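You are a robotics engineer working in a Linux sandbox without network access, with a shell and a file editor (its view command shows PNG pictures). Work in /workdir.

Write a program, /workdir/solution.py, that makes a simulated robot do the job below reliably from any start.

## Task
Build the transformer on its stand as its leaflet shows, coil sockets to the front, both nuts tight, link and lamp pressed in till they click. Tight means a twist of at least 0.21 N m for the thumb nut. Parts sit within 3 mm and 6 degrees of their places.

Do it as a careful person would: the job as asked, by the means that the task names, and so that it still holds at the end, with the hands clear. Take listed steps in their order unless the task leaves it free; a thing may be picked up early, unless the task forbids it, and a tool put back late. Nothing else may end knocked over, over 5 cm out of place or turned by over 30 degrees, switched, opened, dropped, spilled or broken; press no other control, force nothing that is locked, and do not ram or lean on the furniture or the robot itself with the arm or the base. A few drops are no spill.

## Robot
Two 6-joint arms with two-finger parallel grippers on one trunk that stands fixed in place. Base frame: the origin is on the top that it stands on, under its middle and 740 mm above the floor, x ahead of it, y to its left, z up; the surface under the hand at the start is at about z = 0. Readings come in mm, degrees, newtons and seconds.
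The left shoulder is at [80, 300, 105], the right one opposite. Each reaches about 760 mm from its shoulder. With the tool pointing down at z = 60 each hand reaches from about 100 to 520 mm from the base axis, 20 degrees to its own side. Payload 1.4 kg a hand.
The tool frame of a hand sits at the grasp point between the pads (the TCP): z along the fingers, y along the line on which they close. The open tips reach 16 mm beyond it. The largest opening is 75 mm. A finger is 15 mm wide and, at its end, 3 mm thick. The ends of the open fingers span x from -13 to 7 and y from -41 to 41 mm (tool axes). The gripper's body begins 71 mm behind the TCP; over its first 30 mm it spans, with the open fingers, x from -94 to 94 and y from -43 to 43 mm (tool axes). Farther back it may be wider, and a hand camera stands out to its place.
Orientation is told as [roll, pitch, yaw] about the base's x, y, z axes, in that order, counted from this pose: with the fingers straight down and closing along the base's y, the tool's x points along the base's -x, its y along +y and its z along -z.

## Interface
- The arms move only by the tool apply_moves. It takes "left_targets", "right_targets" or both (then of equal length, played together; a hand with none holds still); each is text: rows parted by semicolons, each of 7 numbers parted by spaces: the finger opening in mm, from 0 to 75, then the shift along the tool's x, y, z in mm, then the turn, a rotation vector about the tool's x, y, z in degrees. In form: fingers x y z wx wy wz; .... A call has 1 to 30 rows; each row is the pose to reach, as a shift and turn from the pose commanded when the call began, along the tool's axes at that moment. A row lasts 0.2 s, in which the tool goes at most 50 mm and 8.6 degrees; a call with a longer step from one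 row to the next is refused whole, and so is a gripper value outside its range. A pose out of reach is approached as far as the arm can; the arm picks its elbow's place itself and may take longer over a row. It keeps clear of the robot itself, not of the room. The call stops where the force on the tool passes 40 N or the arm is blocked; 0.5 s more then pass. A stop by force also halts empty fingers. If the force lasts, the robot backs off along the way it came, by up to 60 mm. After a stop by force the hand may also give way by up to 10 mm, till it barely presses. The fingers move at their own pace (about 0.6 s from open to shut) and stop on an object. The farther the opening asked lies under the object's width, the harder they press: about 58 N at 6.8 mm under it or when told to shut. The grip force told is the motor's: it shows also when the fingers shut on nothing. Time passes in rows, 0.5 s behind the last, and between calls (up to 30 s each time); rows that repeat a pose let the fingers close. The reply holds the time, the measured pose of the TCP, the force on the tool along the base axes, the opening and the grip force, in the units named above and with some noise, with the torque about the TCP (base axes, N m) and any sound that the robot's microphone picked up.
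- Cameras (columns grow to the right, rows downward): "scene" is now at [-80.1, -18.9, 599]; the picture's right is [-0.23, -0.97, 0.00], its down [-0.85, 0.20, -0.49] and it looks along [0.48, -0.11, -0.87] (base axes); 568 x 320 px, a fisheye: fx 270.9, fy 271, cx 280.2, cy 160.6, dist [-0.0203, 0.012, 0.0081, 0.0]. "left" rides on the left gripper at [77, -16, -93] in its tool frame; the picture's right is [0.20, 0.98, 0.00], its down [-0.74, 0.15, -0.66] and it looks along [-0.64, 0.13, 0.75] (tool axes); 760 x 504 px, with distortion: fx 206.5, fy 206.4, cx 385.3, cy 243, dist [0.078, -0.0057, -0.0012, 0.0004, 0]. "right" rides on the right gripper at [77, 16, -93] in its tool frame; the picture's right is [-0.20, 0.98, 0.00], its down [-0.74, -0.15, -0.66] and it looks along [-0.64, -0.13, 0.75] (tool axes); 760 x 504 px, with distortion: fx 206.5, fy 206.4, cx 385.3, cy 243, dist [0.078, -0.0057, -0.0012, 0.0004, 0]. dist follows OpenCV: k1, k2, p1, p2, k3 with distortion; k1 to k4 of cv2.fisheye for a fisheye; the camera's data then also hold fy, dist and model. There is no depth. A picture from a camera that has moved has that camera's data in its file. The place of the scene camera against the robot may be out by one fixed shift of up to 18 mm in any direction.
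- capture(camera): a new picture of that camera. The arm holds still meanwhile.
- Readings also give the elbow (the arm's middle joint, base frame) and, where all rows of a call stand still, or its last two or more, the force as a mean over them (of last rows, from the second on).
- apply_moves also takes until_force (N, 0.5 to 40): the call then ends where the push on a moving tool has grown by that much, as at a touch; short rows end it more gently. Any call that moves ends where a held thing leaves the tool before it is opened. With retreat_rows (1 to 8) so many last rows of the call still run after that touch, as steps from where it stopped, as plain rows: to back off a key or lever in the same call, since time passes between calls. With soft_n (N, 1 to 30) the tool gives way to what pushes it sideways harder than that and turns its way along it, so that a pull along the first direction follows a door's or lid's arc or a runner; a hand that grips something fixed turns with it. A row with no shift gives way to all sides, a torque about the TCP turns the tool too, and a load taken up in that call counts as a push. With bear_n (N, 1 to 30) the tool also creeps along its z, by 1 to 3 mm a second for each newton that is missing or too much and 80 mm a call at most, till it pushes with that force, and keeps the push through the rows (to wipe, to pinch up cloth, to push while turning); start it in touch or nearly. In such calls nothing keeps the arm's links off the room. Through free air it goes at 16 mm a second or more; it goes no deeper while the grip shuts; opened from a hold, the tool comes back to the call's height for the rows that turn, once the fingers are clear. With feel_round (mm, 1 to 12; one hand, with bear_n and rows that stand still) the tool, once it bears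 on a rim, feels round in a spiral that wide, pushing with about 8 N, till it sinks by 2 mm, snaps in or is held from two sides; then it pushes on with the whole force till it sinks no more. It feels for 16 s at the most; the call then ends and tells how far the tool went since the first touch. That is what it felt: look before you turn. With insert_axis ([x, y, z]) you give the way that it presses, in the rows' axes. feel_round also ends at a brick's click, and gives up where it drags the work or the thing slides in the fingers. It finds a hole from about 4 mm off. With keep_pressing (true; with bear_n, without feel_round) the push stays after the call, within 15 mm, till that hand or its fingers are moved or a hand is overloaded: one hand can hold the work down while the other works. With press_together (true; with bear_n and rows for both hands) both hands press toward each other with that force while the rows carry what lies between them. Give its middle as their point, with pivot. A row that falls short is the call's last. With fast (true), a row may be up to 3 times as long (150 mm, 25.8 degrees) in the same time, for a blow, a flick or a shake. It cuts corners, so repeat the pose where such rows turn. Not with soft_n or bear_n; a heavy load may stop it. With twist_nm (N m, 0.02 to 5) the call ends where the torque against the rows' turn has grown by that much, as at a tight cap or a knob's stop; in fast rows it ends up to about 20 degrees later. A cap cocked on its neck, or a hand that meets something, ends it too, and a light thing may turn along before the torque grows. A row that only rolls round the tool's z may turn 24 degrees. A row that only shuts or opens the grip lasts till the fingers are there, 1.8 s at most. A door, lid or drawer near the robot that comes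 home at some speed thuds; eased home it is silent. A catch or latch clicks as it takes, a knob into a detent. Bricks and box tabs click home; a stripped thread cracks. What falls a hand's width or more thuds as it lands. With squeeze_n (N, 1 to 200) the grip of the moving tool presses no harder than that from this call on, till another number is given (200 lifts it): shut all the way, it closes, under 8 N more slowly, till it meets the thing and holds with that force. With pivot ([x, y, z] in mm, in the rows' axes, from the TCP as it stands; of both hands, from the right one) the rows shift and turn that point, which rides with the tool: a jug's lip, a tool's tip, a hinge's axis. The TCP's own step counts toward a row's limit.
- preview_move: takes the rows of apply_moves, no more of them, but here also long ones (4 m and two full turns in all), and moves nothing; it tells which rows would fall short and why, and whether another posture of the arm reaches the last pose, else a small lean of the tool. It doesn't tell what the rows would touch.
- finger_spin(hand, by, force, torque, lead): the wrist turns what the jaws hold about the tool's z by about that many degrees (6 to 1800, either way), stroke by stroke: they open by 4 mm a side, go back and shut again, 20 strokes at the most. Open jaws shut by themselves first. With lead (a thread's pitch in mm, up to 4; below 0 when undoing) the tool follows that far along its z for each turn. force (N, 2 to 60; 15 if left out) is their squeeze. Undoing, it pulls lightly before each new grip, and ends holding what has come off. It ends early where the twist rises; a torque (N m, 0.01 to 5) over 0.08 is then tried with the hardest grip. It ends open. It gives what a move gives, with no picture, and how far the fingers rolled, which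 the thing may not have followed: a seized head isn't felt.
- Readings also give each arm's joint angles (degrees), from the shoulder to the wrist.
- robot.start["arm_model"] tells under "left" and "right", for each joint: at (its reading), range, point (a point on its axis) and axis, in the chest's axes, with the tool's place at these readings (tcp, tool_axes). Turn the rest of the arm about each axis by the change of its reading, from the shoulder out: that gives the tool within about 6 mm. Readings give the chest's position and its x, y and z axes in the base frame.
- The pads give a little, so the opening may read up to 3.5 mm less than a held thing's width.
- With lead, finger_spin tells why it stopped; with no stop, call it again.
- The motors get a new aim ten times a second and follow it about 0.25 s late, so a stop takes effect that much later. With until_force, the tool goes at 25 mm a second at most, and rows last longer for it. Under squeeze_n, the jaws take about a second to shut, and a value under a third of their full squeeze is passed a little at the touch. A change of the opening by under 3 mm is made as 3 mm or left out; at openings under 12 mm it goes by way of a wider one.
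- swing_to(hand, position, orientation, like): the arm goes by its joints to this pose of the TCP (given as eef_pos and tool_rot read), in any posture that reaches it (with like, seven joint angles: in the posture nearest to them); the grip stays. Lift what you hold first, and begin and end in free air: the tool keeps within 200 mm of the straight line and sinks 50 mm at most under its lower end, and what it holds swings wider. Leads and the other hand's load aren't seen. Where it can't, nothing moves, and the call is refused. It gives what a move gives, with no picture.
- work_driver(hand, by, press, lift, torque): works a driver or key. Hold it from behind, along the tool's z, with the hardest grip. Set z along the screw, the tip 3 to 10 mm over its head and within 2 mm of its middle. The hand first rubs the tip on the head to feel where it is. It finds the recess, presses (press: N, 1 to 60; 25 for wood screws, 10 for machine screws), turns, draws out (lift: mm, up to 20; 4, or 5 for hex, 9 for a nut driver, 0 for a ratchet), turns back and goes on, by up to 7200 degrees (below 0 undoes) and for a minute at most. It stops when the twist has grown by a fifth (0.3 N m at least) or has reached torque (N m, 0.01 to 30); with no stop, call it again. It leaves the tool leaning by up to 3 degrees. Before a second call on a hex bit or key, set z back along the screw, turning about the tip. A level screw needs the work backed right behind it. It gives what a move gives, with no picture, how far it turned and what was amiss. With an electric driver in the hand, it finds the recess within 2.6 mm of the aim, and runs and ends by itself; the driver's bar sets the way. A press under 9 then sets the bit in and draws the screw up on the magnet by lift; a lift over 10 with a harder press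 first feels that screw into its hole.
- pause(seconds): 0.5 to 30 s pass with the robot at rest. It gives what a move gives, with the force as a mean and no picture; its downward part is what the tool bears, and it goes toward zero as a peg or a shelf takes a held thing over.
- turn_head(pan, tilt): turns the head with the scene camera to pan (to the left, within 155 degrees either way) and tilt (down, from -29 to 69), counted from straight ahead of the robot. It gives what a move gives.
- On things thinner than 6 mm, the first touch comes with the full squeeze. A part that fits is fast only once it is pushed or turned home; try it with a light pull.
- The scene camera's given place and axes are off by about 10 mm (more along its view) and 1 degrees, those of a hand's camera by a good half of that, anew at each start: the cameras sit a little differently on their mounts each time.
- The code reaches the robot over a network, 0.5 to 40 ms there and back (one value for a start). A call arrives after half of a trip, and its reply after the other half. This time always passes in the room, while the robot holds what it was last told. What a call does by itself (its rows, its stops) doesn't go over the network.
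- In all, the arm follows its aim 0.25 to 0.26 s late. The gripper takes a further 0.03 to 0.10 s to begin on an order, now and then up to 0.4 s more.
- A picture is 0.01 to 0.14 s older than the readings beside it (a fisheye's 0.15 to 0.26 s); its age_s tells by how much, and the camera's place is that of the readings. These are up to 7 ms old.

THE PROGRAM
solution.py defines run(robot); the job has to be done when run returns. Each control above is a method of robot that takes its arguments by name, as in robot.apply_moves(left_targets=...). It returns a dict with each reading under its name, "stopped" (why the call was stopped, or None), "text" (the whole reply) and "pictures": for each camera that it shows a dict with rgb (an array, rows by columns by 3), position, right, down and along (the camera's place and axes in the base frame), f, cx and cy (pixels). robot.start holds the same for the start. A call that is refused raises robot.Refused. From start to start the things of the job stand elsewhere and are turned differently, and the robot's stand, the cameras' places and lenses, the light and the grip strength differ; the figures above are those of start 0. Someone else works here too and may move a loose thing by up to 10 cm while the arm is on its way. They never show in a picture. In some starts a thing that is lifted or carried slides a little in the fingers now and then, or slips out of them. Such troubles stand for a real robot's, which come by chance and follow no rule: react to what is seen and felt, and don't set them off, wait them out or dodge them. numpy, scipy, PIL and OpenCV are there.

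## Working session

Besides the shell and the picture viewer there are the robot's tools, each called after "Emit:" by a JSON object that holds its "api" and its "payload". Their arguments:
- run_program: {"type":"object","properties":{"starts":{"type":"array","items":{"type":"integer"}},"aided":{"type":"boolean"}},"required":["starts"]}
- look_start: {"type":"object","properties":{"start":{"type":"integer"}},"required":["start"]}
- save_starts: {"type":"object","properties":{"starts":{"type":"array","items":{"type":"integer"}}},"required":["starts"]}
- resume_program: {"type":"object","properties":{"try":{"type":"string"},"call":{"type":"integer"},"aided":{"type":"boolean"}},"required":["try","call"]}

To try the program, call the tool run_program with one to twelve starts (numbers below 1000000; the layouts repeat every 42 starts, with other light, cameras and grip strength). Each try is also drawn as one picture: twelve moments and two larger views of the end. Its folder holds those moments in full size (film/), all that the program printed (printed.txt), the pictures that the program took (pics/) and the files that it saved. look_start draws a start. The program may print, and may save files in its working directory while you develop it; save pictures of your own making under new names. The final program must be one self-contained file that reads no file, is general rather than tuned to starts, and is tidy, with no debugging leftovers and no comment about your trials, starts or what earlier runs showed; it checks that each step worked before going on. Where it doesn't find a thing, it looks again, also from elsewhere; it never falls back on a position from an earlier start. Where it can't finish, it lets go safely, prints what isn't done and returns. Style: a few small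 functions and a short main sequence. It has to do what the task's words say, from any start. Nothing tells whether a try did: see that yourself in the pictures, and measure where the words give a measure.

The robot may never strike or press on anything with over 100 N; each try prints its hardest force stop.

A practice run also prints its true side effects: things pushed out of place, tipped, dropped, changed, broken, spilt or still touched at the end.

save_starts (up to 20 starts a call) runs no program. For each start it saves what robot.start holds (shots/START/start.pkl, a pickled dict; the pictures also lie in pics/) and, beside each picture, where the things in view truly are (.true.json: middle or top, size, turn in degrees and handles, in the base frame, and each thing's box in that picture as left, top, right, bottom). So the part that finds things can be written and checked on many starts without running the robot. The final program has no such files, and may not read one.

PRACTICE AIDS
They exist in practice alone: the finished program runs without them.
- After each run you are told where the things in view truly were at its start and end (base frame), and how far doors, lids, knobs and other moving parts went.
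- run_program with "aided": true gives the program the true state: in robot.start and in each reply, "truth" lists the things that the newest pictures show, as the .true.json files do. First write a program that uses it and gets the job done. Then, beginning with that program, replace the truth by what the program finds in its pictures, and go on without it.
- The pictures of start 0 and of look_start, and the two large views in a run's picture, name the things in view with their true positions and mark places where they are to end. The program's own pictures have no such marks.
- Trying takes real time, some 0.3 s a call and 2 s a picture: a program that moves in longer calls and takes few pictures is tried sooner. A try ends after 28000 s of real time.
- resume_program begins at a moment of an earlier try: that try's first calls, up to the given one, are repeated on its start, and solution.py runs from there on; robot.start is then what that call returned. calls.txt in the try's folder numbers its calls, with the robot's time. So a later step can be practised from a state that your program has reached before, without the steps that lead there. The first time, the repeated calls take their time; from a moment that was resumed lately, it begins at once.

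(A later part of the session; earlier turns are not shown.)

```bash
cd /workdir && cat src/f_arm* src/i_plan*
```

```text
# ---------------------------------------------------------------- an arm and its camera

class Calibration:
    """Where the hand truly is for given joint readings, learned from pictures of the stand.

    Its numbers: the base's displacement (6), joint offsets (6), the camera's displacement on its mount (6), sag (6).
    """
    MEAN = np.r_[np.zeros(18), 0, .05, .05, .5, .5, 0]
    SIGMA = np.r_[20, 20, 5, .8, .8, 1.5, .6, .6, .6, 2.5, 2.5, 2.5, 5.5, 5.5, 5.5, .5, .5, .5, .001, .05, .1, .25, .25, .001]
    NOISE = spread(.3, .3, .3, .08, .08, .08)

    def __init__(self, side, mount):
        self.side, self.given_mount, self.sightings = side, mount, []
        self.numbers, self.covariance = self.MEAN, spread(*self.SIGMA)

    def base(self, numbers):
        return pose(SHOULDER[self.side]) @ twist(numbers[:6]) @ pose(-SHOULDER[self.side])

    def bend(self, q, numbers):
        return numbers[6:12] + numbers[18:] * own_weight(self.side, q)

    def mount(self):
        return self.given_mount @ twist(self.numbers[12:18])

    def tool(self, q, numbers=None):
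        numbers = self.numbers if numbers is None else numbers
        return self.base(numbers) @ forward(self.side, q + self.bend(q, numbers))

    def camera(self, q, numbers=None):
        numbers = self.numbers if numbers is None else numbers
        return self.tool(q, numbers) @ self.given_mount @ twist(numbers[12:18])

    def joints(self, T):
        q = backward(self.side, inv(self.base(self.numbers)) @ T)
        return q - self.bend(q - self.bend(q, self.numbers), self.numbers)

    def doubt(self, q):
        """Covariance of the camera's pose."""
        back = inv(self.camera(q))
        J = np.stack([untwist(back @ self.camera(q, self.numbers + step)) / .01 for step in .01 * np.eye(24)], -1)
        return J @ self.covariance @ np.swapaxes(J, -1, -2) + self.NOISE

    def learn(self, q, camera, information):
        weight = np.linalg.cholesky(inv(inv(information + 1e-4 * np.eye(6)) + self.NOISE)).T
        self.sightings.append((q, inv(camera), weight))
        qs, backs, weights = (np.array(column) for column in zip(*self.sightings))

        def misses(numbers):
            miss = (weights @ untwist(backs @ self.camera(qs, numbers))[..., None]).ravel()
            return np.r_[miss / (1 + (miss / 3) ** 2) ** .25, (numbers - self.MEAN) / self.SIGMA]
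        solved = least_squares(misses, self.numbers, x_scale=self.SIGMA, max_nfev=12)
        self.numbers, self.covariance = solved.x, inv(solved.jac.T @ solved.jac)


FRICTION_LAG = np.array([.2, .4, .33, .25, .28, .27])
GEAR_PLAY = np.array([.14, 0, 0, 0, 0, 0])
SOFTNESS = np.array([.68, .68, .68, 5.7, 5.7, 5.7])
OPEN = 75.
PALM_SHAPE = Shape([("iron", box((-100, 12), pm(62), (-100, -60)))])


class Arm:
    """Moves by joint angles. The joints trail their command, so it leads them by their friction, their load and a learned sag."""

    def __init__(self, robot, side, snaps):
        self.robot, self.side, self.snaps = robot, side, snaps
        self.q, self.way, self.sag, self.fix = np.zeros(6), np.zeros(6), np.zeros(6), EYE
        self.opening = self.last_opening = OPEN
        self.held = self.grip = self.grip_doubt = self.plan = None
        self.load, self.lever, self.troubles = np.zeros(3), np.zeros(3), []
        self.read(robot.start)
        self.aim, self.command = self.q, forward(side, self.q)
        self.model = Calibration(side, inv(self.command) @ given_pose(robot.start["pictures"][side]))

    def read(self, reply):
        rotation = Rotation.from_euler("xyz", reply[self.side + "_tool_rot"], degrees=True).as_matrix()
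        self.measured = pose(reply[self.side + "_eef_pos"], rotation) @ DOWN
        motors = backward(self.side, self.measured)
        self.q = np.where(abs(motors - self.q) > 1, motors - GEAR_PLAY * self.way, self.q.clip(motors - GEAR_PLAY, motors + GEAR_PLAY))
        self.width, self.reply = reply[self.side + "_width"], reply
        if "snap" in reply.get("text", "").partition("heard")[2]:
            self.snaps.append(reply["clock"])
        note("text", reply.get("text", ""))

    def tool(self):
        return self.fix @ self.model.tool(self.q)

    def joints(self, T):
        return self.model.joints(inv(self.fix) @ T)

    def lead(self, q):
        return self.sag + (FRICTION_LAG + GEAR_PLAY) * self.way + self.give(q, self.load, self.lever)

    def give(self, q, force, point=np.zeros(3)):
        """How far the command must lie beyond the joints for the hand to exert a force at that point of the tool."""
        return SOFTNESS * joint_torques(self.side, q, [(5, apply(TOOL, point[None])[0], force)])

    def send(self, aims, **options):
        """Command these poses of the motors' tool frame, with more between them where a step is too long for a row."""
        rows = []
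        for a, b in zip([self.command, *aims], aims):
            far, turned = apart(a, b)
            rows += list(a @ twist(np.linspace(0, untwist(inv(a) @ b), int(max(far / 48, turned / 8.4)) + 2)[1:]))
        for part in np.array_split(rows, -(-len(rows) // 30)):
            text = ";".join(" ".join(f"{v:.3f}" for v in (self.opening, *row)) for row in untwist(inv(self.command) @ part))
            self.read(self.robot.apply_moves(**{self.side + "_targets": text}, **options))
            self.command, stopped = self.measured if self.reply["stopped"] else part[-1], self.reply["stopped"]
            if not stopped and "as far as the arm can" in self.reply["text"]:
                self.start_over("out of reach")
            if stopped:
                raise Failed(f"the {self.side} arm was stopped: {stopped}")

    def start_over(self, trouble):
        """Give the robot a new command where the hand is, since it is not known how much of the last one it took."""
        for height in (0, 10, 25, 50):
            with suppress(self.robot.Refused):
                goal = above(self.measured, height)
                self.read(self.robot.swing_to(hand=self.side, position=goal[:3, 3].tolist(), orientation=list(self.reply[self.side + "_tool_rot"])))
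                self.command = self.measured if self.reply["stopped"] else goal
                break
        raise Failed(f"the {self.side} arm's move is {trouble}")

    def go(self, path, free=True, fade=False, **options):
        """Run through joint angles, a row each. In free air, what is left of the error is learned."""
        moving = np.ptp(np.vstack([self.aim, path]), axis=0) > .04
        rows = []
        for q in path:
            self.way, self.aim = moving * np.where(abs(q - self.aim) > .004, np.sign(q - self.aim), self.way), q
            self.sag = self.sag * (1 - .1 * fade)
            rows.append(q + self.lead(q))
        self.send(forward(self.side, np.array(rows)), **options)
        note("move", self, path[-1], rows[-1], options)
        if free and abs(self.aim - self.q).max() > 4:
            self.start_over("blocked")
        if free:
            self.sag, self.aim = self.sag + .8 * (self.aim - self.q), self.q

    def fingers(self, opening, squeeze=200):
        self.last_opening, self.opening = self.opening or self.last_opening, opening
        self.send(self.command[None], squeeze_n=squeeze)
        note("move", self, self.aim, self.aim, {})

    def bear(self, load):
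        """Change, by and by, the force that the hand is to exert."""
        self.load = load
        before, after = backward(self.side, self.command), self.aim + self.lead(self.aim)
        self.send(forward(self.side, np.linspace(before, after, int(abs(after - before).max() / 2) + 2)[1:]))

    def relax(self):
        """Stop pushing, turning and carrying."""
        self.aim, self.way = self.q, np.zeros(6)
        self.bear(np.zeros(3))

    def line(self, goal, step=6.):
        """Rows along the straight way to a tool pose."""
        start = self.fix @ self.model.tool(self.aim)
        far, turned = apart(start, goal)
        shares = np.linspace(0, 1, int(max(far / step, turned / 4)) + 2)[1:]
        return self.joints(start @ twist(np.outer(shares, untwist(inv(start) @ goal))))

    def settle(self, goal, play=1., points=np.array([[0, 0, 10.]])):
        """Steer onto a tool pose until these points of the tool's frame are within play of their places."""
        for k in range(10):
            self.go(self.line(goal))
            miss = apply(self.tool(), points) - apply(goal, points)
            if norm(miss * [1, 1, .5], axis=1).max() < play * (1 + k / 10):
                break
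            if k and norm(miss, axis=1).max() > 6:
                raise Failed(f"something is in the {self.side} hand's way")
        note("settle", k, miss.ravel())

    def rise(self, height):
        """Go straight up, as far as the joints let it."""
        path = self.line(above(self.tool(), height), 8)
        path = path[np.cumprod(joint_room(self.side, path) > min(1.5, joint_room(self.side, self.aim) - .1)) > 0]
        if len(path):
            self.go(path)

    def holds(self):
        return self.plan.hold.matches(self.width)

    def paced(self, corners, speed=30.):
        """Rows along straight lines in joint space, which start and end gently."""
        fine = np.vstack([np.linspace(a, b, 20, endpoint=False) for a, b in zip([self.aim] + list(corners), corners)] + [corners[-1]])
        tools = forward(self.side, fine)
        far, turned = apart(tools[:-1], tools[1:])
        length = np.r_[0, np.cumsum(np.maximum(far / speed, np.maximum(turned, abs(np.diff(fine, axis=0)).max(1)) / 6) + 1e-9)]
        n = int(length[-1]) + 3
        steps = np.minimum(np.minimum(np.arange(1, n + 1), np.arange(n, 0, -1)), 2.5)
        at = np.cumsum(steps) / steps.sum() * length[-1]
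        return np.stack([np.interp(at, length, column) for column in fine.T], 1)

    def camera(self):
        return self.tool() @ self.model.mount()

    def capture(self):
        view = View(self.robot.capture(camera=self.side)["pictures"][self.side], self.camera(), self.riders())
        view.joints = self.q
        return view

    def locate(self, view, fixed, others, doubt, rounds):
        """Tell from the fixed things in a picture where the camera was. Returns whether that worked."""
        fit = align(view, [(shape, inv(view.pose) @ T) for shape, T in fixed], view.pose, doubt, others, rounds)
        view.fit = fit
        if fit.share < (.54 if rounds == 3 else .42) or fit.support < 60 * rounds:
            return False
        view.pose = view.pose @ inv(fit.pose) @ view.pose
        if not self.held:
            self.model.learn(view.joints, view.pose, fit.information / 2)
        self.fix = view.pose @ inv(self.model.camera(view.joints))
        return True

    def calibrate(self, views, stand):
        """Go over the first pictures again, now that all of them tell roughly where each was taken."""
        for _ in range(2):
            for view in views:
                view.pose = self.model.camera(view.joints)
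            self.model.sightings = []
            views = [view for view in views if self.locate(view, [(STAND, stand)], [], spread(5, 5, 5, 1, 1, 1), 2)]
        for view in views:
            view.pose = self.model.camera(view.joints)
        self.fix = EYE
        return views

    def riders(self):
        hand = inv(self.model.mount())
        return [(FINGER_SHAPE, hand @ np.diag([1, s, 1, 1]) @ shift(y=self.width / 2)) for s in pm(1)] + [(PALM_SHAPE, hand)]

    def see_grip(self, view, others):
        """Measure how the held thing lies in the fingers, where it may have slid down. Returns whether it was made out."""
        tool, group = view.pose @ inv(self.model.mount()), [(self.held.shape, inv(self.grip))]
        sliding = np.outer(*[np.r_[tool[Z, :3] * [1, 0, 1], 0, 0, 0]] * 2)
        doubt = self.grip_doubt + spread(.15, .1, .15, .1, .3, .1) + sliding / 2
        fit = align(view, group, tool, doubt, others)
        if fit.share < .5:
            wide = doubt + spread(2.5, .5, 2.5, 1.5, 4, 1) + 25 * sliding
            slid = align(view, group, tool, wide, others, 3)
            fit, doubt = (slid, wide) if slid.share > fit.share + .08 else (fit, doubt)
        before = self.grip
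        if fit.share > .3:
            self.grip, self.grip_doubt = self.grip @ inv(fit.pose) @ tool, inv(inv(doubt) + fit.information / 10)
        note("grip", round(fit.share, 2), untwist(inv(self.grip) @ before))
        view.add_rider(self.held.shape, inv(view.pose) @ tool @ inv(self.grip))
        return fit.share > .3

    def body(self):
        points = hand_points(self.width if self.held else self.opening)
        return np.vstack([points, apply(inv(self.grip), np.vstack(self.held.shape.skins))]) if self.held else points

    def route(self, goal, terrain):
        """The corners of a clear way to the goal: straight if it can be, else over raised postures."""
        body, routes, best = self.body()[::2], [[goal]], (np.inf, None)
        for tries in (60, 200, 400):
            for _ in range(tries):
                rise = RNG.uniform(0, 90, 2) * RNG.integers(2, size=2)
                ends = self.model.joints(above(self.model.tool(np.array([self.aim, goal])), rise))
                lift = RNG.normal([0, -1, 0, 0, 0, 0], [.2, .3, .5, .5, .1, .1], (2, 6)) * RNG.uniform(0, 35, (2, 1))
                high = np.clip(np.linspace(*ends, 101)[[RNG.integers(30), -1 - RNG.integers(30)]] + lift, *LIMITS + [[6], [-6]])
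                if joint_room(self.side, ends).min() > min(1.5, joint_room(self.side, self.aim) - .2):
                    routes.append([ends[0], *high, ends[1], goal])
            for length, corners in sorted(((abs(np.diff([self.aim] + r, axis=0)).max(1).sum(), r) for r in routes), key=first):
                if length / 8 < best[0]:
                    q = self.paced(corners, 9.)
                    points, room = with_wrist(body, self.model.tool(q), q), joint_room(self.side, q)
                    penalty = terrain.penalty(points) + 3 * (points[..., Z].min(1) < 50) + 5 * (room < 5) + 1000 * (room < 1)
                    penalty[np.cumprod(penalty >= 1000) > 0] = 100
                    best = min(best, (length / 8 + penalty.sum() + 1e4 * (penalty.max() >= 1000), corners), key=first)
            if best[0] < 1e4:
                return best[1]
        raise Failed(f"the {self.side} arm has no clear way")

    def travel(self, goal, terrain):
        corners = self.route(goal, terrain)
        self.go(np.vstack([self.paced(corners), goal]), fade=True)
        self.fix = EYE


# ---------------------------------------------------------------- choosing a hand and a grip

LIFT, STANDOFF, EASY = 45., 12., 60.
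LEANS = shift(z=10) @ turn(X, [0, -10, 10]) @ shift(z=-10)
Plan = namedtuple("Plan", "cost arm hold grip lean pose direct")


def push(tools, force):
    """A downward force that leans a little the way the fingers point, which spares the soft wrist."""
    return force * (tools[..., :3, Z] * [.25, .25, 0] - EYE[Z, :3])


def effort(arm, hand, stages, grips, terrain, force=0.):
    """Cost of following a thing through each series of poses (rows) in each grip (columns), for the given points of the hand.

    At the first pose of a series the hand pushes down with that force; the last pose is in free air.
    """
    tools = stages[:, None] @ grips[:, None]
    cost, ok = np.full(tools.shape[:2], np.inf), tools[:, :, 0, Z, Z] < -.15
    tools = tools[ok]
    q = arm.model.joints(tools)
    pushing = [q[:, :1] + arm.give(q[:, :1], push(tools[:, :1], force))] if force else []
    room, stretch = joint_room(arm.side, np.concatenate([q] + pushing, 1)).min(-1), np.exp((40 - q[:, 0, 2]) / 10)
    own = 10 * (1 + tools[:, 0, Z, Z]) + 25 * np.exp(-room.clip(0) / 8) + stretch * (10 + 40 * (tools[:, 0, Z, 3] > 60))
    own += sum(14 * np.exp(-(abs(q - trouble).max(-1).min(-1) / 12) ** 2) for trouble in arm.troubles)
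    own[room < 2] = np.inf
    for k in np.array_split(np.flatnonzero(room >= 2), 1 + len(q) // 100):
        own[k] += terrain.penalty(with_wrist(hand, tools[k, :-1], q[k, :-1])).max(-1, initial=0)
    cost[ok] = np.where(own < 1000, own, np.inf)
    return cost


def lifted(poses):
    return np.stack([poses, above(poses, 25), above(poses, LIFT)], 1)


def arrival(arm, thing, hold, grips, terrain, slack=0.):
    """Cost of putting a thing in its place, for each of its turns (rows) in each grip (columns)."""
    stages = above(thing.target(), slack + np.array([thing.proud, thing.entry + STANDOFF]))
    return effort(arm, hold.hand, stages @ thing.turns[:, None], grips, terrain)


def free_spots(cell, thing, count=200):
    """Poses in which the thing could be put down on a bare part of the bench."""
    n, usual = 20 * count, abs(thing.last_seen[Z, :3] @ thing.rests[0][Z, :3]) > .9 > -thing.last_seen[Z, Z]
    rests = thing.rests[:1] if usual else [rest for rest in thing.rests if rest[Z, Z] > -.9]
    places = RNG.uniform((140, -420), (450, 200), (n, 2))
    spots = shift(*places.T) @ turn(Z, RNG.uniform(0, 360, n)) @ RNG.choice(rests, n) @ RNG.choice(thing.turns[:2], n)
    points = apply(above(spots, 1.1), np.vstack(thing.shape.skins)[::3])
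    bare = cell.bare.ravel()[cells_of(points)].mean(1) > .9
    return spots[bare & (cell.terrain(thing).penalty(points) == 0) & (points[..., Z].min(1) < 5)][:count]


def via(arm, hold, spots, costs, terrain):
    """For each spot, the cost and number of the best grip there, given the grips' costs elsewhere."""
    least, grips, ups = np.zeros(len(spots)), np.zeros(len(spots), int), spots[:, Z, :3].round()
    for up in np.unique(ups, axis=0):
        good, k = np.argsort(np.where(hold.grips[:, :3, Z] @ up < -.55, costs, np.inf))[:40], (ups == up).all(1)
        total = effort(arm, hold.hand, lifted(spots[k]), hold.grips[good], terrain) + costs[good]
        least[k], grips[k] = total.min(1), good[total.argmin(1)]
    return least, grips


def onward(cell, thing, spots):
    """For each spot, what it will cost to take the thing from there to its place."""
    terrain, hold = cell.terrain(thing, turn_of=thing), thing.holds[0]
    return np.min([via(arm, hold, spots, arrival(arm, thing, hold, hold.grips, terrain).min(0) + hold.costs, terrain)[0]
                   for arm in cell.arms.values()], 0)


def plan(cell, thing, terrain, direct=True):
    """The best way to pick a thing up, for its place or else for a spot from which it can be taken there by a new grip."""
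    plans, picks, poses, thing.last_seen = [], [], thing.pose @ thing.turns, thing.pose
    for arm, hold in product(cell.arms.values(), thing.holds):
        cost = np.vstack([effort(arm, hold.hand, lifted(poses), hold.grips @ lean, terrain) + hold.costs + 20 * (k > 0) for k, lean in enumerate(LEANS)])
        picks.append((arm, hold, cost.min(0), *np.divmod(cost.argmin(0), len(poses))))
    for arm, hold, cost, lean, turned in picks if direct else []:
        put = arrival(arm, thing, hold, hold.grips, terrain)
        k = (cost + put.min(0)).argmin()
        last = thing.turns[put[:, k].argmin()]
        plans.append(Plan(cost[k] + put[:, k].min(), arm, hold, last @ hold.grips[k], LEANS[lean[k]], poses[turned[k]] @ inv(last), True))
    if not any(p.cost < EASY for p in plans):
        spots = free_spots(cell, thing)
        rest = np.minimum(onward(cell, thing, spots), 500)
        for arm, hold, cost, lean, turned in picks:
            cost, grips = via(arm, hold, spots, cost, terrain)
            best = (cost + rest).argmin()
            k = grips[best]
            plans.append(Plan(cost[best] + rest[best], arm, hold, hold.grips[k], LEANS[lean[k]], poses[turned[k]], False))
    best = min(plans, key=lambda p: p.cost)
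    note("plan", thing.name, best.cost.round(), best.arm.side, thing.holds.index(best.hold), best.grip[:3, 1:].T.ravel(), untwist(best.lean)[3], best.direct)
    return best
```

```bash
cd /workdir && cat src/h_cell* src/j_skills*
```

```text
# ---------------------------------------------------------------- the bench and what is known about it

class Cell:
    """What is known about the bench, and the arms that work on it."""

    def __init__(self, robot):
        self.robot, self.stand, self.holder = robot, Thing("stand", STAND), Thing("holder", HOLDER)
        self.parts = parts_list(self.stand)
        self.things = [self.stand, self.holder] + self.parts
        self.snaps = []
        self.arms = {side: Arm(robot, side, self.snaps) for side in ("right", "left")}
        self.ground, self.bench = robot_ground(dict.fromkeys(self.arms, EYE)), {}
        self.litter = self.bare = np.zeros(MAP_SIZE, np.uint8)

    def find_stand(self):
        picture = self.robot.start["pictures"]["scene"]
        for pan in (-15, -45, 20, None):
            view = View(picture, given_pose(picture))
            view.table = bench_colour(view)
            rating, T = search([view], STAND, UPRIGHT, [], np.array([330, 0]), (200, 500), self.ground, np.arange(-45, 46, 5), 8)
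            if rating > .2:
                self.stand.pose, self.stand.seated = shift(*T[:2, 3]) @ turn(Z, untwist(T)[5]), True
                self.ground = np.maximum(self.ground, boards(self.litter, self.bare, T))
                return
            if pan is not None:
                self.robot.turn_head(pan=pan, tilt=58)
                picture = self.robot.capture(camera="scene")["pictures"]["scene"]
        raise Failed("the stand is nowhere in sight")

    def known(self, *left_out, seated=(True, False)):
        return [(t.shape, t.pose) for t in self.things if t.pose is not None and t not in left_out and t.seated in seated]

    def terrain(self, *left_out, floor=0, turn_of=None):
        """The obstacles as they are, or as they will be when a certain part has its turn."""
        due = [t for t in self.parts[:self.parts.index(turn_of)] if not t.seated] if turn_of else []
        return Terrain(np.maximum(self.ground, floor), self.known(*left_out, *due) + [(t.shape, t.target()) for t in due], self.litter)

    def look(self, arm, rounds=1):
        """A picture from the hand, which also tells where the hand is and how it holds what it holds."""
        view = arm.capture()
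        view.table = self.bench[arm.side] = self.bench[arm.side] if arm.side in self.bench else bench_colour(view)
        view.grip_seen = arm.held and arm.see_grip(view, self.known())
        doubt = arm.model.doubt(arm.q) * (6 if arm.held else 2 * rounds)
        if len(arm.model.sightings) < 2:
            view.pose, doubt = onto_green(view, self.stand.pose, doubt / 3), doubt / 12
        view.located = arm.locate(view, self.known(seated=[True]), self.known(seated=[False]), doubt, rounds)
        if not view.located:
            view.pose = arm.camera()
        note("look", arm, view)
        return view

    def track(self, view, thing, slide, least=.35, discoloured=.52):
        """Measure anew where a thing is that is known to within so many mm and degrees. Returns whether it was there.

        The least share of its outline that must show is higher where the colours do not agree.
        """
        others, shape = self.known(thing), thing.shape
        fit = align(view, [(shape, EYE)], thing.pose, level_spread(thing.pose, slide, slide, slide / 3, 25 / shape.reach), others)
        alike = likeness([view], shape, fit.pose, others)[0]
        note("track", thing.name, round(fit.share, 2), round(fit.support), round(alike, 2), untwist(inv(thing.pose) @ fit.pose))
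        if fit.share > (least if alike > (-.11 if shape is LAMP else .1) else discoloured):
            thing.pose = fit.pose
        return thing.pose is fit.pose

    def check(self, arm, thing, slide):
        """Look at a thing that should be near the hand, and give it up as lost if it isn't."""
        view = self.look(arm)
        if not self.track(view, thing, slide, .47 if thing.shape is NUT else .35):
            thing.lose(thing.pose, [view])
            raise Failed(f"the {thing.name} is not where it was")

    def viewpoints(self, arm, target, terrain, lowest=150):
        """Many raised postures that face the target, with their cameras' poses."""
        bearing = np.degrees(np.arctan2(*(target - SHOULDER[arm.side])[1::-1]))
        q = RNG.uniform([bearing - 50, -45, 35, -40, -30, -105], [bearing + 50, 45, 130, 10, 30, 105], (6000, 6))
        q[:, 3] += 180 - q[:, 1] - q[:, 2]
        tools = arm.model.tool(q)
        keep = np.flatnonzero((joint_room(arm.side, q) > 6) & (abs(tools[:, Z, 3] - lowest - 55) < 55) & (tools[:, X, 3] > 110))[:500]
        keep = keep[terrain.penalty(with_wrist(hand_points(OPEN)[::4], above(tools[keep], -15), q[keep])) == 0]
        return q[keep], tools[keep] @ arm.model.mount()

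    def sight(self, arm, cameras, points, near=300):
        """How well each camera pose would show each point, from 0 to 1."""
        local = apply(inv(cameras), points)
        shown = View(self.robot.start["pictures"][arm.side], EYE, arm.riders()).shows(local)[1]
        return shown * np.minimum(1, near ** 2 * cameras[:, None, Z, 3] / norm(local, axis=-1) ** 3)

    def area(self):
        return self.stand.pose[:3, 3] - [30, 0, 0], (290, 340)

    def survey(self, arm, count):
        """Look at the stand and the bench round it from postures that also teach the most about the arm."""
        terrain = self.terrain(floor=90)
        q, cameras = self.viewpoints(arm, self.stand.pose[:3, 3], terrain)
        cells = Chart(*self.area(), 30, 0).points.reshape(-1, 3)
        stand, bench = (self.sight(arm, cameras, points) for points in (apply(self.stand.pose, STAND.corners), cells))
        stand = stand.mean(1) ** .5 * (stand > 0).mean(1) ** 3
        unseen, views = np.ones(len(cells)), []
        while len(views) < count + 6 and sum(view.located for view in views) < count:
            lesson = np.linalg.slogdet(arm.model.doubt(q) / Calibration.NOISE.diagonal())[1] if views else 30
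            gain = (lesson + 4) * stand + 50 * (bench * unseen).mean(1) * bool(views) - abs(q - arm.q).max(1) / 60
            best = gain.argmax()
            self.move(arm, q[best], terrain)
            views.append(self.look(arm, 3))
            unseen, stand[best] = unseen * (1 - .8 * bench[best]), 0
        views = arm.calibrate(views, self.stand.pose)
        if len(views) < 4:
            arm.model = Calibration(arm.side, arm.model.given_mount)
            raise Failed(f"the {arm.side} hand's camera does not find the stand")
        return views

    def peek(self, points, weights=1.):
        """A picture from the posture, of either arm, that shows the weighted points best."""
        terrain, options, weights = self.terrain(floor=75), [], weights * np.ones(len(points))
        for arm in self.arms.values():
            q, cameras = self.viewpoints(arm, weights @ points / weights.sum(), terrain, 110)
            gain = self.sight(arm, cameras, points, 150) @ weights * RNG.uniform(.6, 1, len(q))
            options += [(gain.max(), arm, q[gain.argmax()])] if len(q) else []
        _, arm, q = max(options, key=first)
        self.move(arm, q, terrain)
        return self.look(arm)

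    def find(self, thing, rests, views, centre, half, tries=8):
        """Search the pictures for a thing, and take more of them while it isn't clearly seen. Returns whether it was found."""
        cells, examined = Chart(centre, half, 25, 0).points.reshape(-1, 3), []
        cells = cells[(self.ground.ravel()[cells_of(cells)] == 0) & (cells[:, X] > 30)]
        ground = raised(self.ground, [apply(self.stand.pose, STAND.solids[0][1])])
        for _ in range(tries):
            rating, T = search(views, thing.shape, rests, self.known(), centre, half, ground) if views else (0, None)
            earlier = [r for r, place in examined if rating > .1 and norm(T[:3, 3] - place) < 30]
            note("find", thing.name, round(rating, 2), None if T is None else T[:3, 3], earlier)
            if max(rating, np.mean(earlier + [rating])) > SURE - .08 * len(earlier):
                thing.pose = T
                return True
            if rating > .1 and len(earlier) < 2:
                examined.append((rating, T[:3, 3]))
                views.append(self.peek(apply(T, thing.shape.corners)))
            else:
                unseen = np.prod([1 - .8 * view.clearness(cells, self.known()) for view in views] + [np.ones(len(cells))], 0)
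                views.append(self.peek(cells, unseen ** 2))
        return False

    def in_place(self, view, thing, **shares):
        """Whether a picture shows the thing sitting in its place. If it is not even near it, it is lost."""
        place = thing.pose = above(thing.target(), thing.proud)
        if self.track(view, thing, 2.5, **shares):
            off = untwist(inv(place) @ thing.pose)
            note("seated", thing.name, off)
            thing.seated = max(norm(off[:2]) / (2.6 if thing.entry else 1.7), abs(off[Z]) / 3, norm(off[3:]) / 3.5) < 1 + thing.proud / 2
            if thing.seated:
                thing.pose = above(place, np.clip(off[Z], -thing.proud, 0)) if thing.proud else thing.levelled()
        else:
            thing.lose(place)
        return thing.seated

    def holding(self, thing):
        return next((arm for arm in self.arms.values() if arm.held is thing), None)

    def find_if_lost(self, thing):
        """Look at the thing's place if it may have fallen in, then round where it was last, then everywhere."""
        last, views, areas = thing.last_seen, list(thing.views), [self.area()]
        if thing.pose is not None or self.holding(thing):
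            return
        if last is not None:
            areas.insert(0, (last[:3, 3], 140, 4))
            for _ in range(2 if thing.mate.seated and norm((last - thing.target())[:2, 3]) < 30 else 0):
                if thing.pose is None:
                    views.append(self.peek(apply(thing.target(), thing.shape.corners)))
                    self.in_place(views[-1], thing, least=.42, discoloured=.55)
        rests = thing.rests + [above(rest, PLATE_TOP) for rest in thing.rests]
        if thing.pose is None and not any(self.find(thing, rests, views, *area) for area in areas):
            raise Failed(f"the {thing.name} is nowhere in sight")

    def map_ground(self, views):
        bases = {"left": EYE, "right": EYE, **{side: arm.model.base(arm.model.numbers) for side, arm in self.arms.items()}}
        cluttered, self.bare = clutter(views, self.known())
        self.ground = np.maximum(robot_ground(bases), boards(cluttered, self.bare, self.stand.pose))
        self.litter = cv2.dilate(cv2.morphologyEx(cluttered, cv2.MORPH_OPEN, disc(8)), disc(6))

    def park(self, arm, terrain):
        goal = PARKED * MIRRORED[arm.side]
        if abs(arm.q - goal).max() > 5:
            arm.travel(goal, terrain)

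    def move(self, arm, q, terrain):
        for other in self.arms.values():
            if other is not arm:
                self.park(other, terrain)
        arm.travel(q, terrain)

    def travel(self, arm, tool):
        self.move(arm, arm.model.joints(tool), self.terrain())


# ---------------------------------------------------------------- picking and placing

def pick(cell, thing, direct):
    """Take a thing up. Returns the arm that holds it."""
    way = plan(cell, thing, cell.terrain(thing), direct)
    if not np.isfinite(way.cost):
        thing.lose(thing.pose)
        raise Failed(f"no grip on the {thing.name} is within reach")
    arm, tool = way.arm, way.grip @ way.lean
    arm.plan, arm.opening, thing.pose = way, way.hold.opening, way.pose
    cell.travel(arm, above(thing.pose @ tool, LIFT))
    cell.check(arm, thing, 3)
    arm.settle(above(thing.pose @ tool, 24), 2)
    cell.check(arm, thing, 1.5)
    arm.settle(above(thing.pose @ tool, 1.5))
    arm.settle(thing.pose @ tool, .8)
    arm.grip = inv(thing.pose) @ arm.tool() @ inv(way.lean)
    arm.grip_doubt = spread(1.2, .6, 1.2, 1, 2, 1) + spread(0, .1, 0, .6, 0, 0) * untwist(way.lean)[3] ** 2
    arm.fingers(0)
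    note("width", arm.width)
    if not arm.holds():
        raise Failed(f"the fingers missed the {thing.name}")
    arm.held, thing.pose = thing, None
    arm.load, arm.lever = thing.weight, apply(inv(arm.grip), thing.shape.middle[None])[0]
    arm.rise(max(LIFT, thing.entry + 6))
    cell.look(arm)
    cell.snaps.clear()
    return arm


def line_up(cell, arm, height):
    """Bring the held thing to that height over its place, as the camera sees it."""
    thing = arm.held
    for k in range(4):
        view = cell.look(arm)
        if not view.grip_seen:
            arm.plan = arm.plan._replace(direct=False)
            raise Failed(f"the {thing.name} is not to be seen in the fingers")
        if thing.mate is not cell.stand and cell.track(view, thing.mate, .5):
            thing.mate.pose = thing.mate.levelled()
        goal, ends = above(thing.target(), height) @ arm.grip, apply(inv(arm.grip), box([0], pm(thing.span), [0]))
        miss = apply(arm.tool(), ends) - apply(goal, ends)
        note("miss", miss.ravel())
        if k and norm(miss * [1, 1, .5], axis=1).max() < .5:
            return
        arm.settle(goal, .4 if k else 1.5, ends)
        if k and norm(miss, axis=1).max() < 3:
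            return


def lower(arm, goal, rest=0., widest=5):
    """Go down till rest mm over the goal, circling with a light push wherever it sticks. Returns whether it got there."""
    radius = 0
    aim = left = arm.tool()[Z, 3] - goal[Z, 3]
    while True:
        left = min(left, arm.tool()[Z, 3] - goal[Z, 3])
        note("lower", round(aim, 1), radius, (arm.tool() - goal)[:3, 3])
        if left < rest + 2.2 and aim < rest - 1:
            return True
        if left - aim < 3.5:
            aim = max(aim - 6, left - 6.5, rest - 2)
            arm.go(arm.line(above(goal, aim), 3), free=False)
        elif radius < widest:
            radius, aim = radius + 1, left - 3 - radius / 2
            arm.go(arm.joints(pose(ring(0, 0, radius + .5, aim, 8)) @ goal), free=False)
        else:
            return False


def let_go(arm):
    arm.relax()
    arm.held.pose, arm.held = arm.tool() @ inv(arm.grip), None
    arm.fingers(arm.plan.hold.opening)


def put_down(cell, arm):
    """Put the held thing on a free spot, if possible on one from which it is easy to take to its place."""
    thing, terrain = arm.held, cell.terrain()
    spots = free_spots(cell, thing, 400)
    cost = effort(arm, arm.plan.hold.hand, lifted(above(spots, 2.5)), arm.grip[None], terrain)[:, 0]
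    if not np.isfinite(cost).any():
        raise Failed(f"there is no room to put the {thing.name} down")
    spot = spots[(cost + np.minimum(onward(cell, thing, spots), 500)).argmin()]
    cell.travel(arm, above(spot, LIFT) @ arm.grip)
    cell.look(arm)
    arm.settle(above(spot, 8) @ arm.grip, 2)
    lower(arm, spot @ arm.grip, widest=0)
    let_go(arm)
    arm.rise(28)
    cell.check(arm, thing, 3)


def suits(cell, arm):
    """Whether the grip, as it has turned out, lets the held thing go to its place."""
    cost = arrival(arm, arm.held, arm.plan.hold, arm.grip[None], cell.terrain(), 1)[:, 0]
    note("suits", cost.min())
    arm.grip = arm.held.turns[cost.argmin()] @ arm.grip
    return cost.min() < arm.plan.cost + 40


def insert(cell, arm):
    """Carry the held thing to its place and lower it as far as it goes by itself."""
    thing = arm.held
    cell.travel(arm, above(thing.target(), thing.entry + STANDOFF) @ arm.grip)
    for attempt in range(5):
        line_up(cell, arm, thing.entry + 3)
        goal = thing.target() @ arm.grip
        if lower(arm, goal, thing.proud) and (thing.entry or attempt > 2 or norm((arm.tool() - goal)[:2, 3]) < 1.5):
            note("inserted", thing.name, attempt)
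            return
        arm.go(arm.line(above(goal, thing.entry + 5)))
    arm.plan = arm.plan._replace(direct=False)
    raise Failed(f"the {thing.name} does not go into its place")


def set_in(cell, arm):
    """Put the held thing in its place, back off and see that it sits there."""
    thing = arm.held
    insert(cell, arm)
    let_go(arm)
    thing.pose = above(thing.target(), thing.proud)
    arm.rise(28)
    if not cell.in_place(cell.look(arm), thing, discoloured=.35):
        raise Failed(f"the {thing.name} is not seen to sit in its place")


def press_home(cell, plug):
    """Press on both ends of a plug with the fingertips, harder and harder till it clicks."""
    tips, opening, top = np.array([6., 0, 16]), 19, plug.shape.solids[0][1][:, Z].max()
    yaws, tilts = np.mgrid[-36:37:6, 25:55:2.5].reshape(2, -1)
    grips, terrain = shift(-1, 0, top) @ turn(Z, yaws) @ turn(Y, -tilts) @ DOWN @ pose(-tips), cell.terrain(plug)
    costs = {arm: effort(arm, hand_points(opening), lifted(plug.target()[None]), grips, terrain, 24)[0] + (yaws / 8) ** 2
             for arm in cell.arms.values()}
    arm = min(costs, key=lambda arm: costs[arm].min())
    grip = grips[costs[arm].argmin()]
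    note("pressing", plug.name, costs[arm].min(), arm.side, yaws[costs[arm].argmin()], tilts[costs[arm].argmin()])
    if not np.isfinite(costs[arm].min()):
        raise Failed(f"no hand can press on the {plug.name}")
    arm.opening, arm.lever, goal = opening, tips, plug.target() @ grip
    cell.travel(arm, above(goal, 35))
    for height, play in (25, 2), (7, .8):
        cell.look(arm)
        arm.settle(above(goal, height), play, tips[None])
    arm.go(arm.line(goal, 3), free=False)
    for force in range(6, 37, 3):
        if not cell.snaps and (arm.tool() - goal)[Z, 3] > -4 - force / 3:
            arm.bear(push(arm.tool(), force))
            note("press", force, untwist(inv(plug.target()) @ arm.tool() @ inv(grip)), arm.reply[arm.side + "_contact_force"])
    arm.relax()
    arm.rise(35)
    if not cell.snaps:
        plug.lose(plug.pose)
        raise Failed(f"the {plug.name} does not click")
    plug.pose = plug.target()
```

```bash
cd /workdir && cat src/k_nuts* src/m_main* src/z_dev* dev/x1.py; cat dev/resume.txt
```

```text
# ---------------------------------------------------------------- the nuts

PITCH, STROKE = 1.25, 80.
FACET, ACROSS_FACETS = 45, 27.5
IDLE, SNUG, TIGHT = .09, .12, .45


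def nut_height(cell, nut):
    """Look how high the nut is over its place. If it is not made out, go by the turns that it was given."""
    fit = align(cell.look(nut.arm), [(NUT, EYE)], nut.pose, spread(.2, .2, 2, .1, .1, .1), cell.known(nut))
    note("gap", round(fit.share, 2), round(fit.pose[Z, 3] - nut.target()[Z, 3], 2))
    return (fit.pose[Z, 3] - nut.bias if fit.share > .38 else nut.pose[Z, 3]) - nut.target()[Z, 3]


def choose_turning_grip(cell, nut):
    """An arm and an upright grip with room for whole strokes."""
    hold, terrain = nut.holds[0], cell.terrain(nut)
    tilts = np.degrees(np.arccos(-hold.grips[:, Z, Z].clip(-1, 1)))
    grips, costs = hold.grips[tilts < 47], (hold.costs + (tilts / 8) ** 2)[tilts < 47]
    stages = np.array([above(nut.target(), height) @ turn(Z, -angle) for height in (0, nut.proud, 28) for angle in (0, STROKE / 2, STROKE)])
    efforts = {arm: effort(arm, hold.hand, stages[:7] @ nut.turns[:, None], grips, terrain) + costs for arm in cell.arms.values()}
    nut.arm = min(efforts, key=lambda arm: efforts[arm].min())
    turned, k = np.unravel_index(efforts[nut.arm].argmin(), efforts[nut.arm].shape)
    nut.grip = above(nut.turns[turned] @ grips[k], 1)
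    note("turning", nut.name, efforts[nut.arm].min(), nut.arm.side, nut.grip[:3, 1:].T.ravel())
    if not np.isfinite(efforts[nut.arm].min()):
        nut.arm = None
        raise Failed(f"no hand can turn the {nut.name}")


def reach_nut(cell, nut):
    arm, tool = nut.arm, nut.pose @ nut.grip
    arm.opening = nut.holds[0].opening
    cell.travel(arm, above(tool, 20))
    cell.look(arm)
    arm.settle(above(tool, 14), 2)
    arm.settle(tool)


def roll(nut, angle, free=True):
    """Turn the hand about the post till it is so many degrees clockwise of its grip. Returns the twist that it feels."""
    arm = nut.arm
    now = -untwist(inv(nut.pose) @ arm.fix @ arm.model.tool(arm.aim) @ inv(nut.grip))[5]
    tools = nut.pose @ turn(Z, -np.linspace(now, angle, int(abs(angle - now) / 7) + 2)[1:]) @ nut.grip
    arm.go(arm.joints(tools), free)
    if free and apart(arm.tool(), tools[-1])[0] > 2.5:
        arm.settle(tools[-1], 1.5)
    note("stroke", angle, round(arm.reply[arm.side + "_ft_torque"][Z] - IDLE, 2), untwist(inv(nut.pose @ turn(Z, -angle)) @ arm.tool() @ inv(nut.grip)), arm.width, free)
    return arm.reply[arm.side + "_ft_torque"][Z] - IDLE


def grasp(nut, squeeze=200):
    nut.arm.fingers(0, squeeze)
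    if not nut.holds[0].matches(nut.arm.width):
        if (nut.pose - nut.target())[Z, 3] > nut.proud - PITCH:
            nut.lose(nut.pose)
        raise Failed(f"the fingers missed the {nut.name}")


def release(nut, turned):
    nut.pose = above(nut.pose, -PITCH * turned / 360)
    nut.arm.fingers(nut.holds[0].opening)


def spin(nut):
    """A quick stroke with a light grip. Returns the twist at its end."""
    grasp(nut, 25)
    felt = roll(nut, STROKE, free=False)
    release(nut, STROKE)
    roll(nut, 0)
    return felt


def run_down(cell, nut, clearance=.7):
    """Spin the nut down to just over the bar, which one nut alone would lever off the yoke."""
    fall, fresh = PITCH * STROKE / 360, nut.arm is None
    if fresh:
        choose_turning_grip(cell, nut)
        nut.pose = above(nut.target(), nut.proud)
    reach_nut(cell, nut)
    if fresh:
        nut.bias = nut_height(cell, nut) - nut.proud
    for _ in range(6):
        gap = nut_height(cell, nut)
        nut.pose, last = above(nut.target(), gap), gap < 2.2
        for _ in range(min(12, round((gap - clearance) / fall) - (0 if last else 3))):
            if spin(nut) > .08 and last:
                break
        if last:
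            return nut.arm.rise(20)
    raise Failed(f"the {nut.name} does not run down its post")


def grip_facets(nut):
    """Shut the fingers hard where the knurl is narrowest, since elsewhere they roll off it."""
    for _ in range(7):
        roll(nut, nut.angle)
        grasp(nut)
        if nut.arm.width < ACROSS_FACETS:
            return
        release(nut, 0)
        nut.angle = (nut.angle + FACET / 7) % FACET
    grasp(nut)


def tighten(cell, nut, limit):
    """Turn the nut in small steps till it takes that twist. Returns the degrees that it gave."""
    step, total = 2 if limit > SNUG else 6, 0
    reach_nut(cell, nut)
    while total < 720:
        grip_facets(nut)
        for angle in np.arange(nut.angle + step, STROKE, step):
            felt = roll(nut, angle, free=False)
            if felt > limit:
                break
        nut.arm.relax()
        release(nut, angle - nut.angle)
        total, nut.angle = total + angle - nut.angle, angle % FACET
        if felt > limit:
            nut.arm.rise(20)
            note("tight", nut.name, limit, round(total), round(felt, 2))
            return total
    raise Failed(f"the {nut.name} does not get tight")


# ---------------------------------------------------------------- the job

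def recover(cell):
    """After a mishap: note what was dropped and where it happened, free the fingers of whatever isn't carried, and go up."""
    for arm in cell.arms.values():
        if arm.held and not arm.holds():
            arm.held.lose(arm.tool() @ inv(arm.grip))
            arm.held = None
        if arm.opening == 0 and not arm.held:
            arm.relax()
            arm.fingers(min(OPEN, max(arm.width + 8, arm.last_opening)))
        arm.aim, arm.way, arm.sag, arm.load = arm.q, np.zeros(6), np.zeros(6), arm.held.weight if arm.held else np.zeros(3)
        if arm.tool()[Z, 3] < 170:
            arm.troubles.append(arm.q)
            arm.rise(max(30, arm.held.entry + 6 if arm.held else 0))


def persist(step, cell, *details, tries=6):
    """Carry out a step, and take it up again after each mishap."""
    for arm in cell.arms.values():
        arm.troubles.clear()
    for attempt in range(tries):
        try:
            if attempt:
                recover(cell)
            return step(cell, *details)
        except (Failed, cell.robot.Refused) as mishap:
            print(f"Mishap: {mishap}.")
            note("mishap", str(mishap)); checkpoint(cell, "mishap")
            reason = mishap
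    raise Failed(reason)


def get_bearings(cell):
    """Find the stand, calibrate each arm that can work at it, find the parts and map the bench."""
    cell.find_stand()
    views = []
    for side, arm in list(cell.arms.items()):
        if norm((cell.stand.pose[:3, 3] - SHOULDER[side])[:2]) < 590:
            with suppress(Failed):
                views += persist(Cell.survey, cell, arm, 7, tries=3)
                continue
        cell.park(cell.arms.pop(side), cell.terrain(floor=75))
    if not cell.arms:
        raise Failed("neither hand's camera finds the stand")
    cell.map_ground(views)
    cell.find(cell.holder, cell.holder.rests, views, *cell.area(), 3)
    for part in cell.parts:
        cell.find(part, part.rests[:2 if part.shape is LINK else 1], views, *cell.area())
    for part in cell.parts:
        with suppress(Failed):
            cell.find_if_lost(part)
    cell.map_ground(views)


def bring_within_reach(cell, thing):
    """Move a part now if the transformer is going to be in the way of picking it up."""
    cell.find_if_lost(thing)
    if thing.pose is not None:
        later = plan(cell, thing, cell.terrain(thing, turn_of=thing)).cost
        if later < 80 or plan(cell, thing, cell.terrain(thing), False).cost > later - 15:
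            return
    put_down(cell, cell.holding(thing) or pick(cell, thing, False))


def install(cell, thing):
    """Take a part to its place, by way of a free spot if it needs a new grip."""
    for _ in range(4):
        arm = cell.holding(thing) or pick(cell, thing, True)
        if arm.plan.direct and suits(cell, arm):
            return set_in(cell, arm)
        put_down(cell, arm)
    raise Failed(f"no grip on the {thing.name} suits its place")


def assemble(cell, part):
    """Install a part. A nut is then run down its post, a plug pressed home."""
    cell.find_if_lost(part)
    if not part.seated:
        install(cell, part)
    if part.proud:
        (run_down if part.shape is NUT else press_home)(cell, part)


def clamp(cell, nuts):
    """Tighten the nuts in turn till neither gives any more."""
    for nut in nuts:
        persist(tighten, cell, nut, SNUG)
    for _ in range(6):
        if max(persist(tighten, cell, nut, TIGHT) for nut in nuts) < 11:
            return
    raise Failed("the nuts keep giving")


def withdraw(cell):
    """Put down whatever is still held, and take the hands clear."""
    recover(cell)
    for arm in cell.arms.values():
        if arm.held:
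            put_down(cell, arm)
    for arm in cell.arms.values():
        cell.park(arm, cell.terrain())


def build(cell, to_do):
    """The steps of the leaflet. Each is struck off the list when it is done."""
    *stack, link, lamp = cell.parts
    get_bearings(cell)
    checkpoint(cell, "survey")
    for part in stack[4], link, lamp:
        persist(bring_within_reach, cell, part)
    for part in stack:
        persist(assemble, cell, part)
        to_do.remove(part.name)
        checkpoint(cell, part.name.split()[0])
    clamp(cell, stack[:4:-1])
    to_do.remove("tightening")
    checkpoint(cell, "tight")
    for part in link, lamp:
        persist(assemble, cell, part)
        to_do.remove(part.name)
        checkpoint(cell, part.name)


def run(robot):
    cell = Cell(robot)
    to_do = [part.name for part in cell.parts] + ["tightening"]
    with suppress(Failed, robot.Refused):
        build(cell, to_do)
    with suppress(Failed):
        persist(withdraw, cell, tries=3)
    print(f"Not done: {', '.join(to_do)}." if to_do else "The transformer is built.")


# ---- development only
import pickle, time, io, os, traceback
np.set_printoptions(precision=2, suppress=True, linewidth=170)
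class Stream(list):
    file = None
    def append(self, l):
        self.file = self.file or open("log.pkl", "wb"); pickle.dump(l, self.file)
        list.append(self, l[:1] if l[0] in ("look", "move", "said") else l)
LOG, TEXT, LOUD = Stream(), [], {"!"}
def note(kind, *a):
    if kind == "move":
        arm, want, cmd, options = a
        LOG.append((kind, arm.side, want, cmd, arm.q, arm.sag, arm.way, arm.tool(), options, {k: v for k, v in arm.reply.items() if k not in ("pictures", "truth")}, arm.load))
    elif kind == "text":
        extra = [l for l in a[0].split("\n") if not l.startswith(("left_", "right_", "clock", "chest", "head ", "head_", "left joints", "right joints"))]
        if extra and CELL: note("said", extra)
    elif kind == "look":
        arm, view = a
        LOG.append((kind, arm.side, view.picture, view.pose, view.table, arm.q, arm.width, arm.model.mount(), view.located, view.fit.share, view.fit.support,
                    (arm.held.name, arm.grip) if arm.held else None, [(t.name, t.pose) for t in CELL[0].things if t.pose is not None] if CELL else []))
        TEXT.append(f"look {sum(l[0] == 'look' for l in LOG) - 1} {arm.side} {view.fit.share:.2f} {view.fit.support:.0f} fix {(arm.tool() - arm.model.tool(arm.q))[:3, 3]}")
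    else:
        LOG.append((kind,) + a)
        TEXT.append(" ".join(str(x) for x in (kind,) + a))
        if kind in LOUD: print(TEXT[-1])
CELL = []
class Counted:
    def __init__(self, robot): self._r, self.n, self.start, self.Refused, self.truth = robot, 0, robot.start, robot.Refused, {}
    def __getattr__(self, name):
        f = getattr(self._r, name)
        def call(**k):
            self.n += 1
            r = f(**k); self.last = r
            return r
        return call
def checkpoint(cell, label):
    shapes = {id(v): k for k, v in globals().items() if isinstance(v, Shape)}
    class P(pickle.Pickler):
        def persistent_id(self, o):
            if isinstance(o, type) and globals().get(o.__name__) is o and o.__module__ == Cell.__module__: return ("class", o.__name__)
            if o is cell.robot: return ("robot",)
            if isinstance(o, Plan): return ("plan", {**o._asdict(), "arm": None})
            if isinstance(o, Thing): return ("thing", o.name)
            if isinstance(o, Shape) and id(o) in shapes: return ("class", shapes[id(o)])
            if isinstance(o, View): return ("view", o.picture, o.pose, o.riders, o.table)
    state = {t.name: {k: v for k, v in t.__dict__.items() if k in ("pose", "seated", "last_seen", "arm", "grip", "angle", "bias")} for t in cell.things}
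    d = dict(cell.__dict__)
    for k in ("ground", "litter", "bare"): d[k] = cv2.imencode(".png", np.uint16(d[k] * 10))[1]
    if label == "mishap": label += str(cell.robot.n)
    with open(f"ck_{label}.pkl", "wb") as f: P(f).dump((cell.robot.n, state, d, cell.robot.start if "pictures" in cell.robot.start else None))
    TEXT.append(f"ck {label} {cell.robot.n}")
def restore(robot, path):
    stand = Thing("stand", STAND); things = {t.name: t for t in [stand, Thing("holder", HOLDER)] + parts_list(stand)}
    class U(pickle.Unpickler):
        def persistent_load(self, p):
            if p[0] == "class": return globals()[p[1]]
            if p[0] == "plan": return Plan(**p[1])
            if p[0] == "robot": return robot
            if p[0] == "thing": return things[p[1]]
            v = View(p[1], p[2], p[3]); v.table = p[4]; return v
    robot.n, state, d, robot.start = U(open(path, "rb")).load()
    for k, v in state.items(): things[k].__dict__.update(v)
    for t in things.values():
        if not t.seated and hasattr(t, "arm"): t.arm = None
    cell = Cell.__new__(Cell); cell.__dict__.update(d)
    cell.__dict__.setdefault("snaps", [])
    for a in cell.arms.values(): 
        a.snaps = cell.snaps; a.__dict__.setdefault("last_opening", 40)
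        a.__dict__.setdefault("troubles", []); a.__dict__.setdefault("grip_doubt", spread(1, 1, 1, 1, 1, 1))
        if np.ndim(a.load) == 0: a.load = np.array([0, 0, a.load])
    for k in ("ground", "litter", "bare"): setattr(cell, k, (cv2.imdecode(d[k], -1) / 10).astype(np.float32 if k == "ground" else np.uint8))
    g = cell.ground[:400]; g[g > 50] = 50
    return cell
def truth_pose(x):
    n = x['name']; c = x.get('centre'); y = x.get('yaw', 0)
    kind = [k for k in ('core', 'coil', 'yoke', 'bar', 'nut', 'link', 'lamp', 'holder') if k in n.split()]
    if not kind: return None
    kind = kind[0]; T = pose(c) @ turn(2, y - 90)
    if kind == 'coil': return n.split()[0], pose((c[0], c[1], c[2] - 23)) @ turn(2, y + 90) @ shift(10.5, 0, 0)
    if x['tilt'] > 45: T = T @ turn(1, 90)
    T = T @ shift(0, 0, -x['size'][2] / 2)
    if kind == 'nut': T[2, 3] -= .5
    return kind, T
def session(robot, body):
    resumed = robot.start["clock"] > 1; robot = Counted(robot)
    import cProfile, resource; profile = cProfile.Profile(); profile.enable()
    try:
        if resumed: CELL.append(restore(robot, open("/workdir/dev/resume.txt").read().strip()))
        body(robot, CELL[0] if resumed else None)
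    except Exception:
        print(traceback.format_exc()[-260:])
    finally:
        print(" ".join(f"{l[1].split()[0]}{l[2][:3].round(1)}".replace("  ", " ") for l in LOG if l[0] == "seated"), [l[2] for l in LOG if l[0] == "inserted"], *[f"{l[3]}/{l[4]}" for l in LOG if l[0] == "tight"])
        LOG.file.close(); profile.disable(); profile.dump_stats("prof"); print(f"cpu {time.process_time():.0f} rss {resource.getrusage(0).ru_maxrss >> 10}"); open("notes.txt", "w").write("\n".join(TEXT))
def report(cell):
    tr = [truth_pose(x) for x in cell.robot.start.get("truth", []) + cell.robot.seen]; S = cell.stand.pose
    ys = np.array([-70, -120, -170, -270]); W = S @ inv(shift(335.5 if S[0, 3] > 305 else 285.5, ys[abs(ys - S[1, 3]).argmin()]))
    out = []
    for t in cell.things[1:]:
        d = [norm((apply(W @ p[1], t.shape.middle[None]) - apply(t.pose, t.shape.middle[None]))) for p in tr if p and p[0] in t.name.split() and t.pose is not None]
        f = [l for l in LOG if l[0] == "find" and l[1] == t.name]
        if len(f) > 2 or not d or min(d) > 4: out.append(f"{t.name.split()[0]} {f[-1][2]}x{len(f)}" + (" BAD" if not d or min(d) > 4 else ""))
    print(", ".join(out))
def body(robot, cell):
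    if not cell:
        robot.seen = []; cap = robot._r.capture
        def capture(**k):
            robot.n += 1; r = cap(**k); robot.seen += r.get("truth", []); return r
        robot.capture = capture
        cell = Cell(robot); CELL.append(cell); get_bearings(cell); report(cell); checkpoint(cell, "survey")
    elif "mishap" in open("/workdir/dev/resume.txt").read(): recover(cell)
    if not cell.parts[0].seated:
        for thing in cell.parts[4:5] + cell.parts[7:]: persist(bring_within_reach, cell, thing)
    cell.__dict__.setdefault("done", [t.name for t in cell.parts if t.seated])
    for thing in cell.parts:
        if thing.name == "link" and not hasattr(cell, "tight"):
            clamp(cell, cell.parts[6:4:-1])
            cell.tight = 1; checkpoint(cell, "tight")
        if thing.name in cell.done: continue
        persist(assemble, cell, thing); cell.done.append(thing.name)
        checkpoint(cell, thing.name.split()[0])
    persist(withdraw, cell)
    print("DONE")
def run(robot): session(robot, body)
/workdir/runs/027_start10/ck_mishap747.pkl
```

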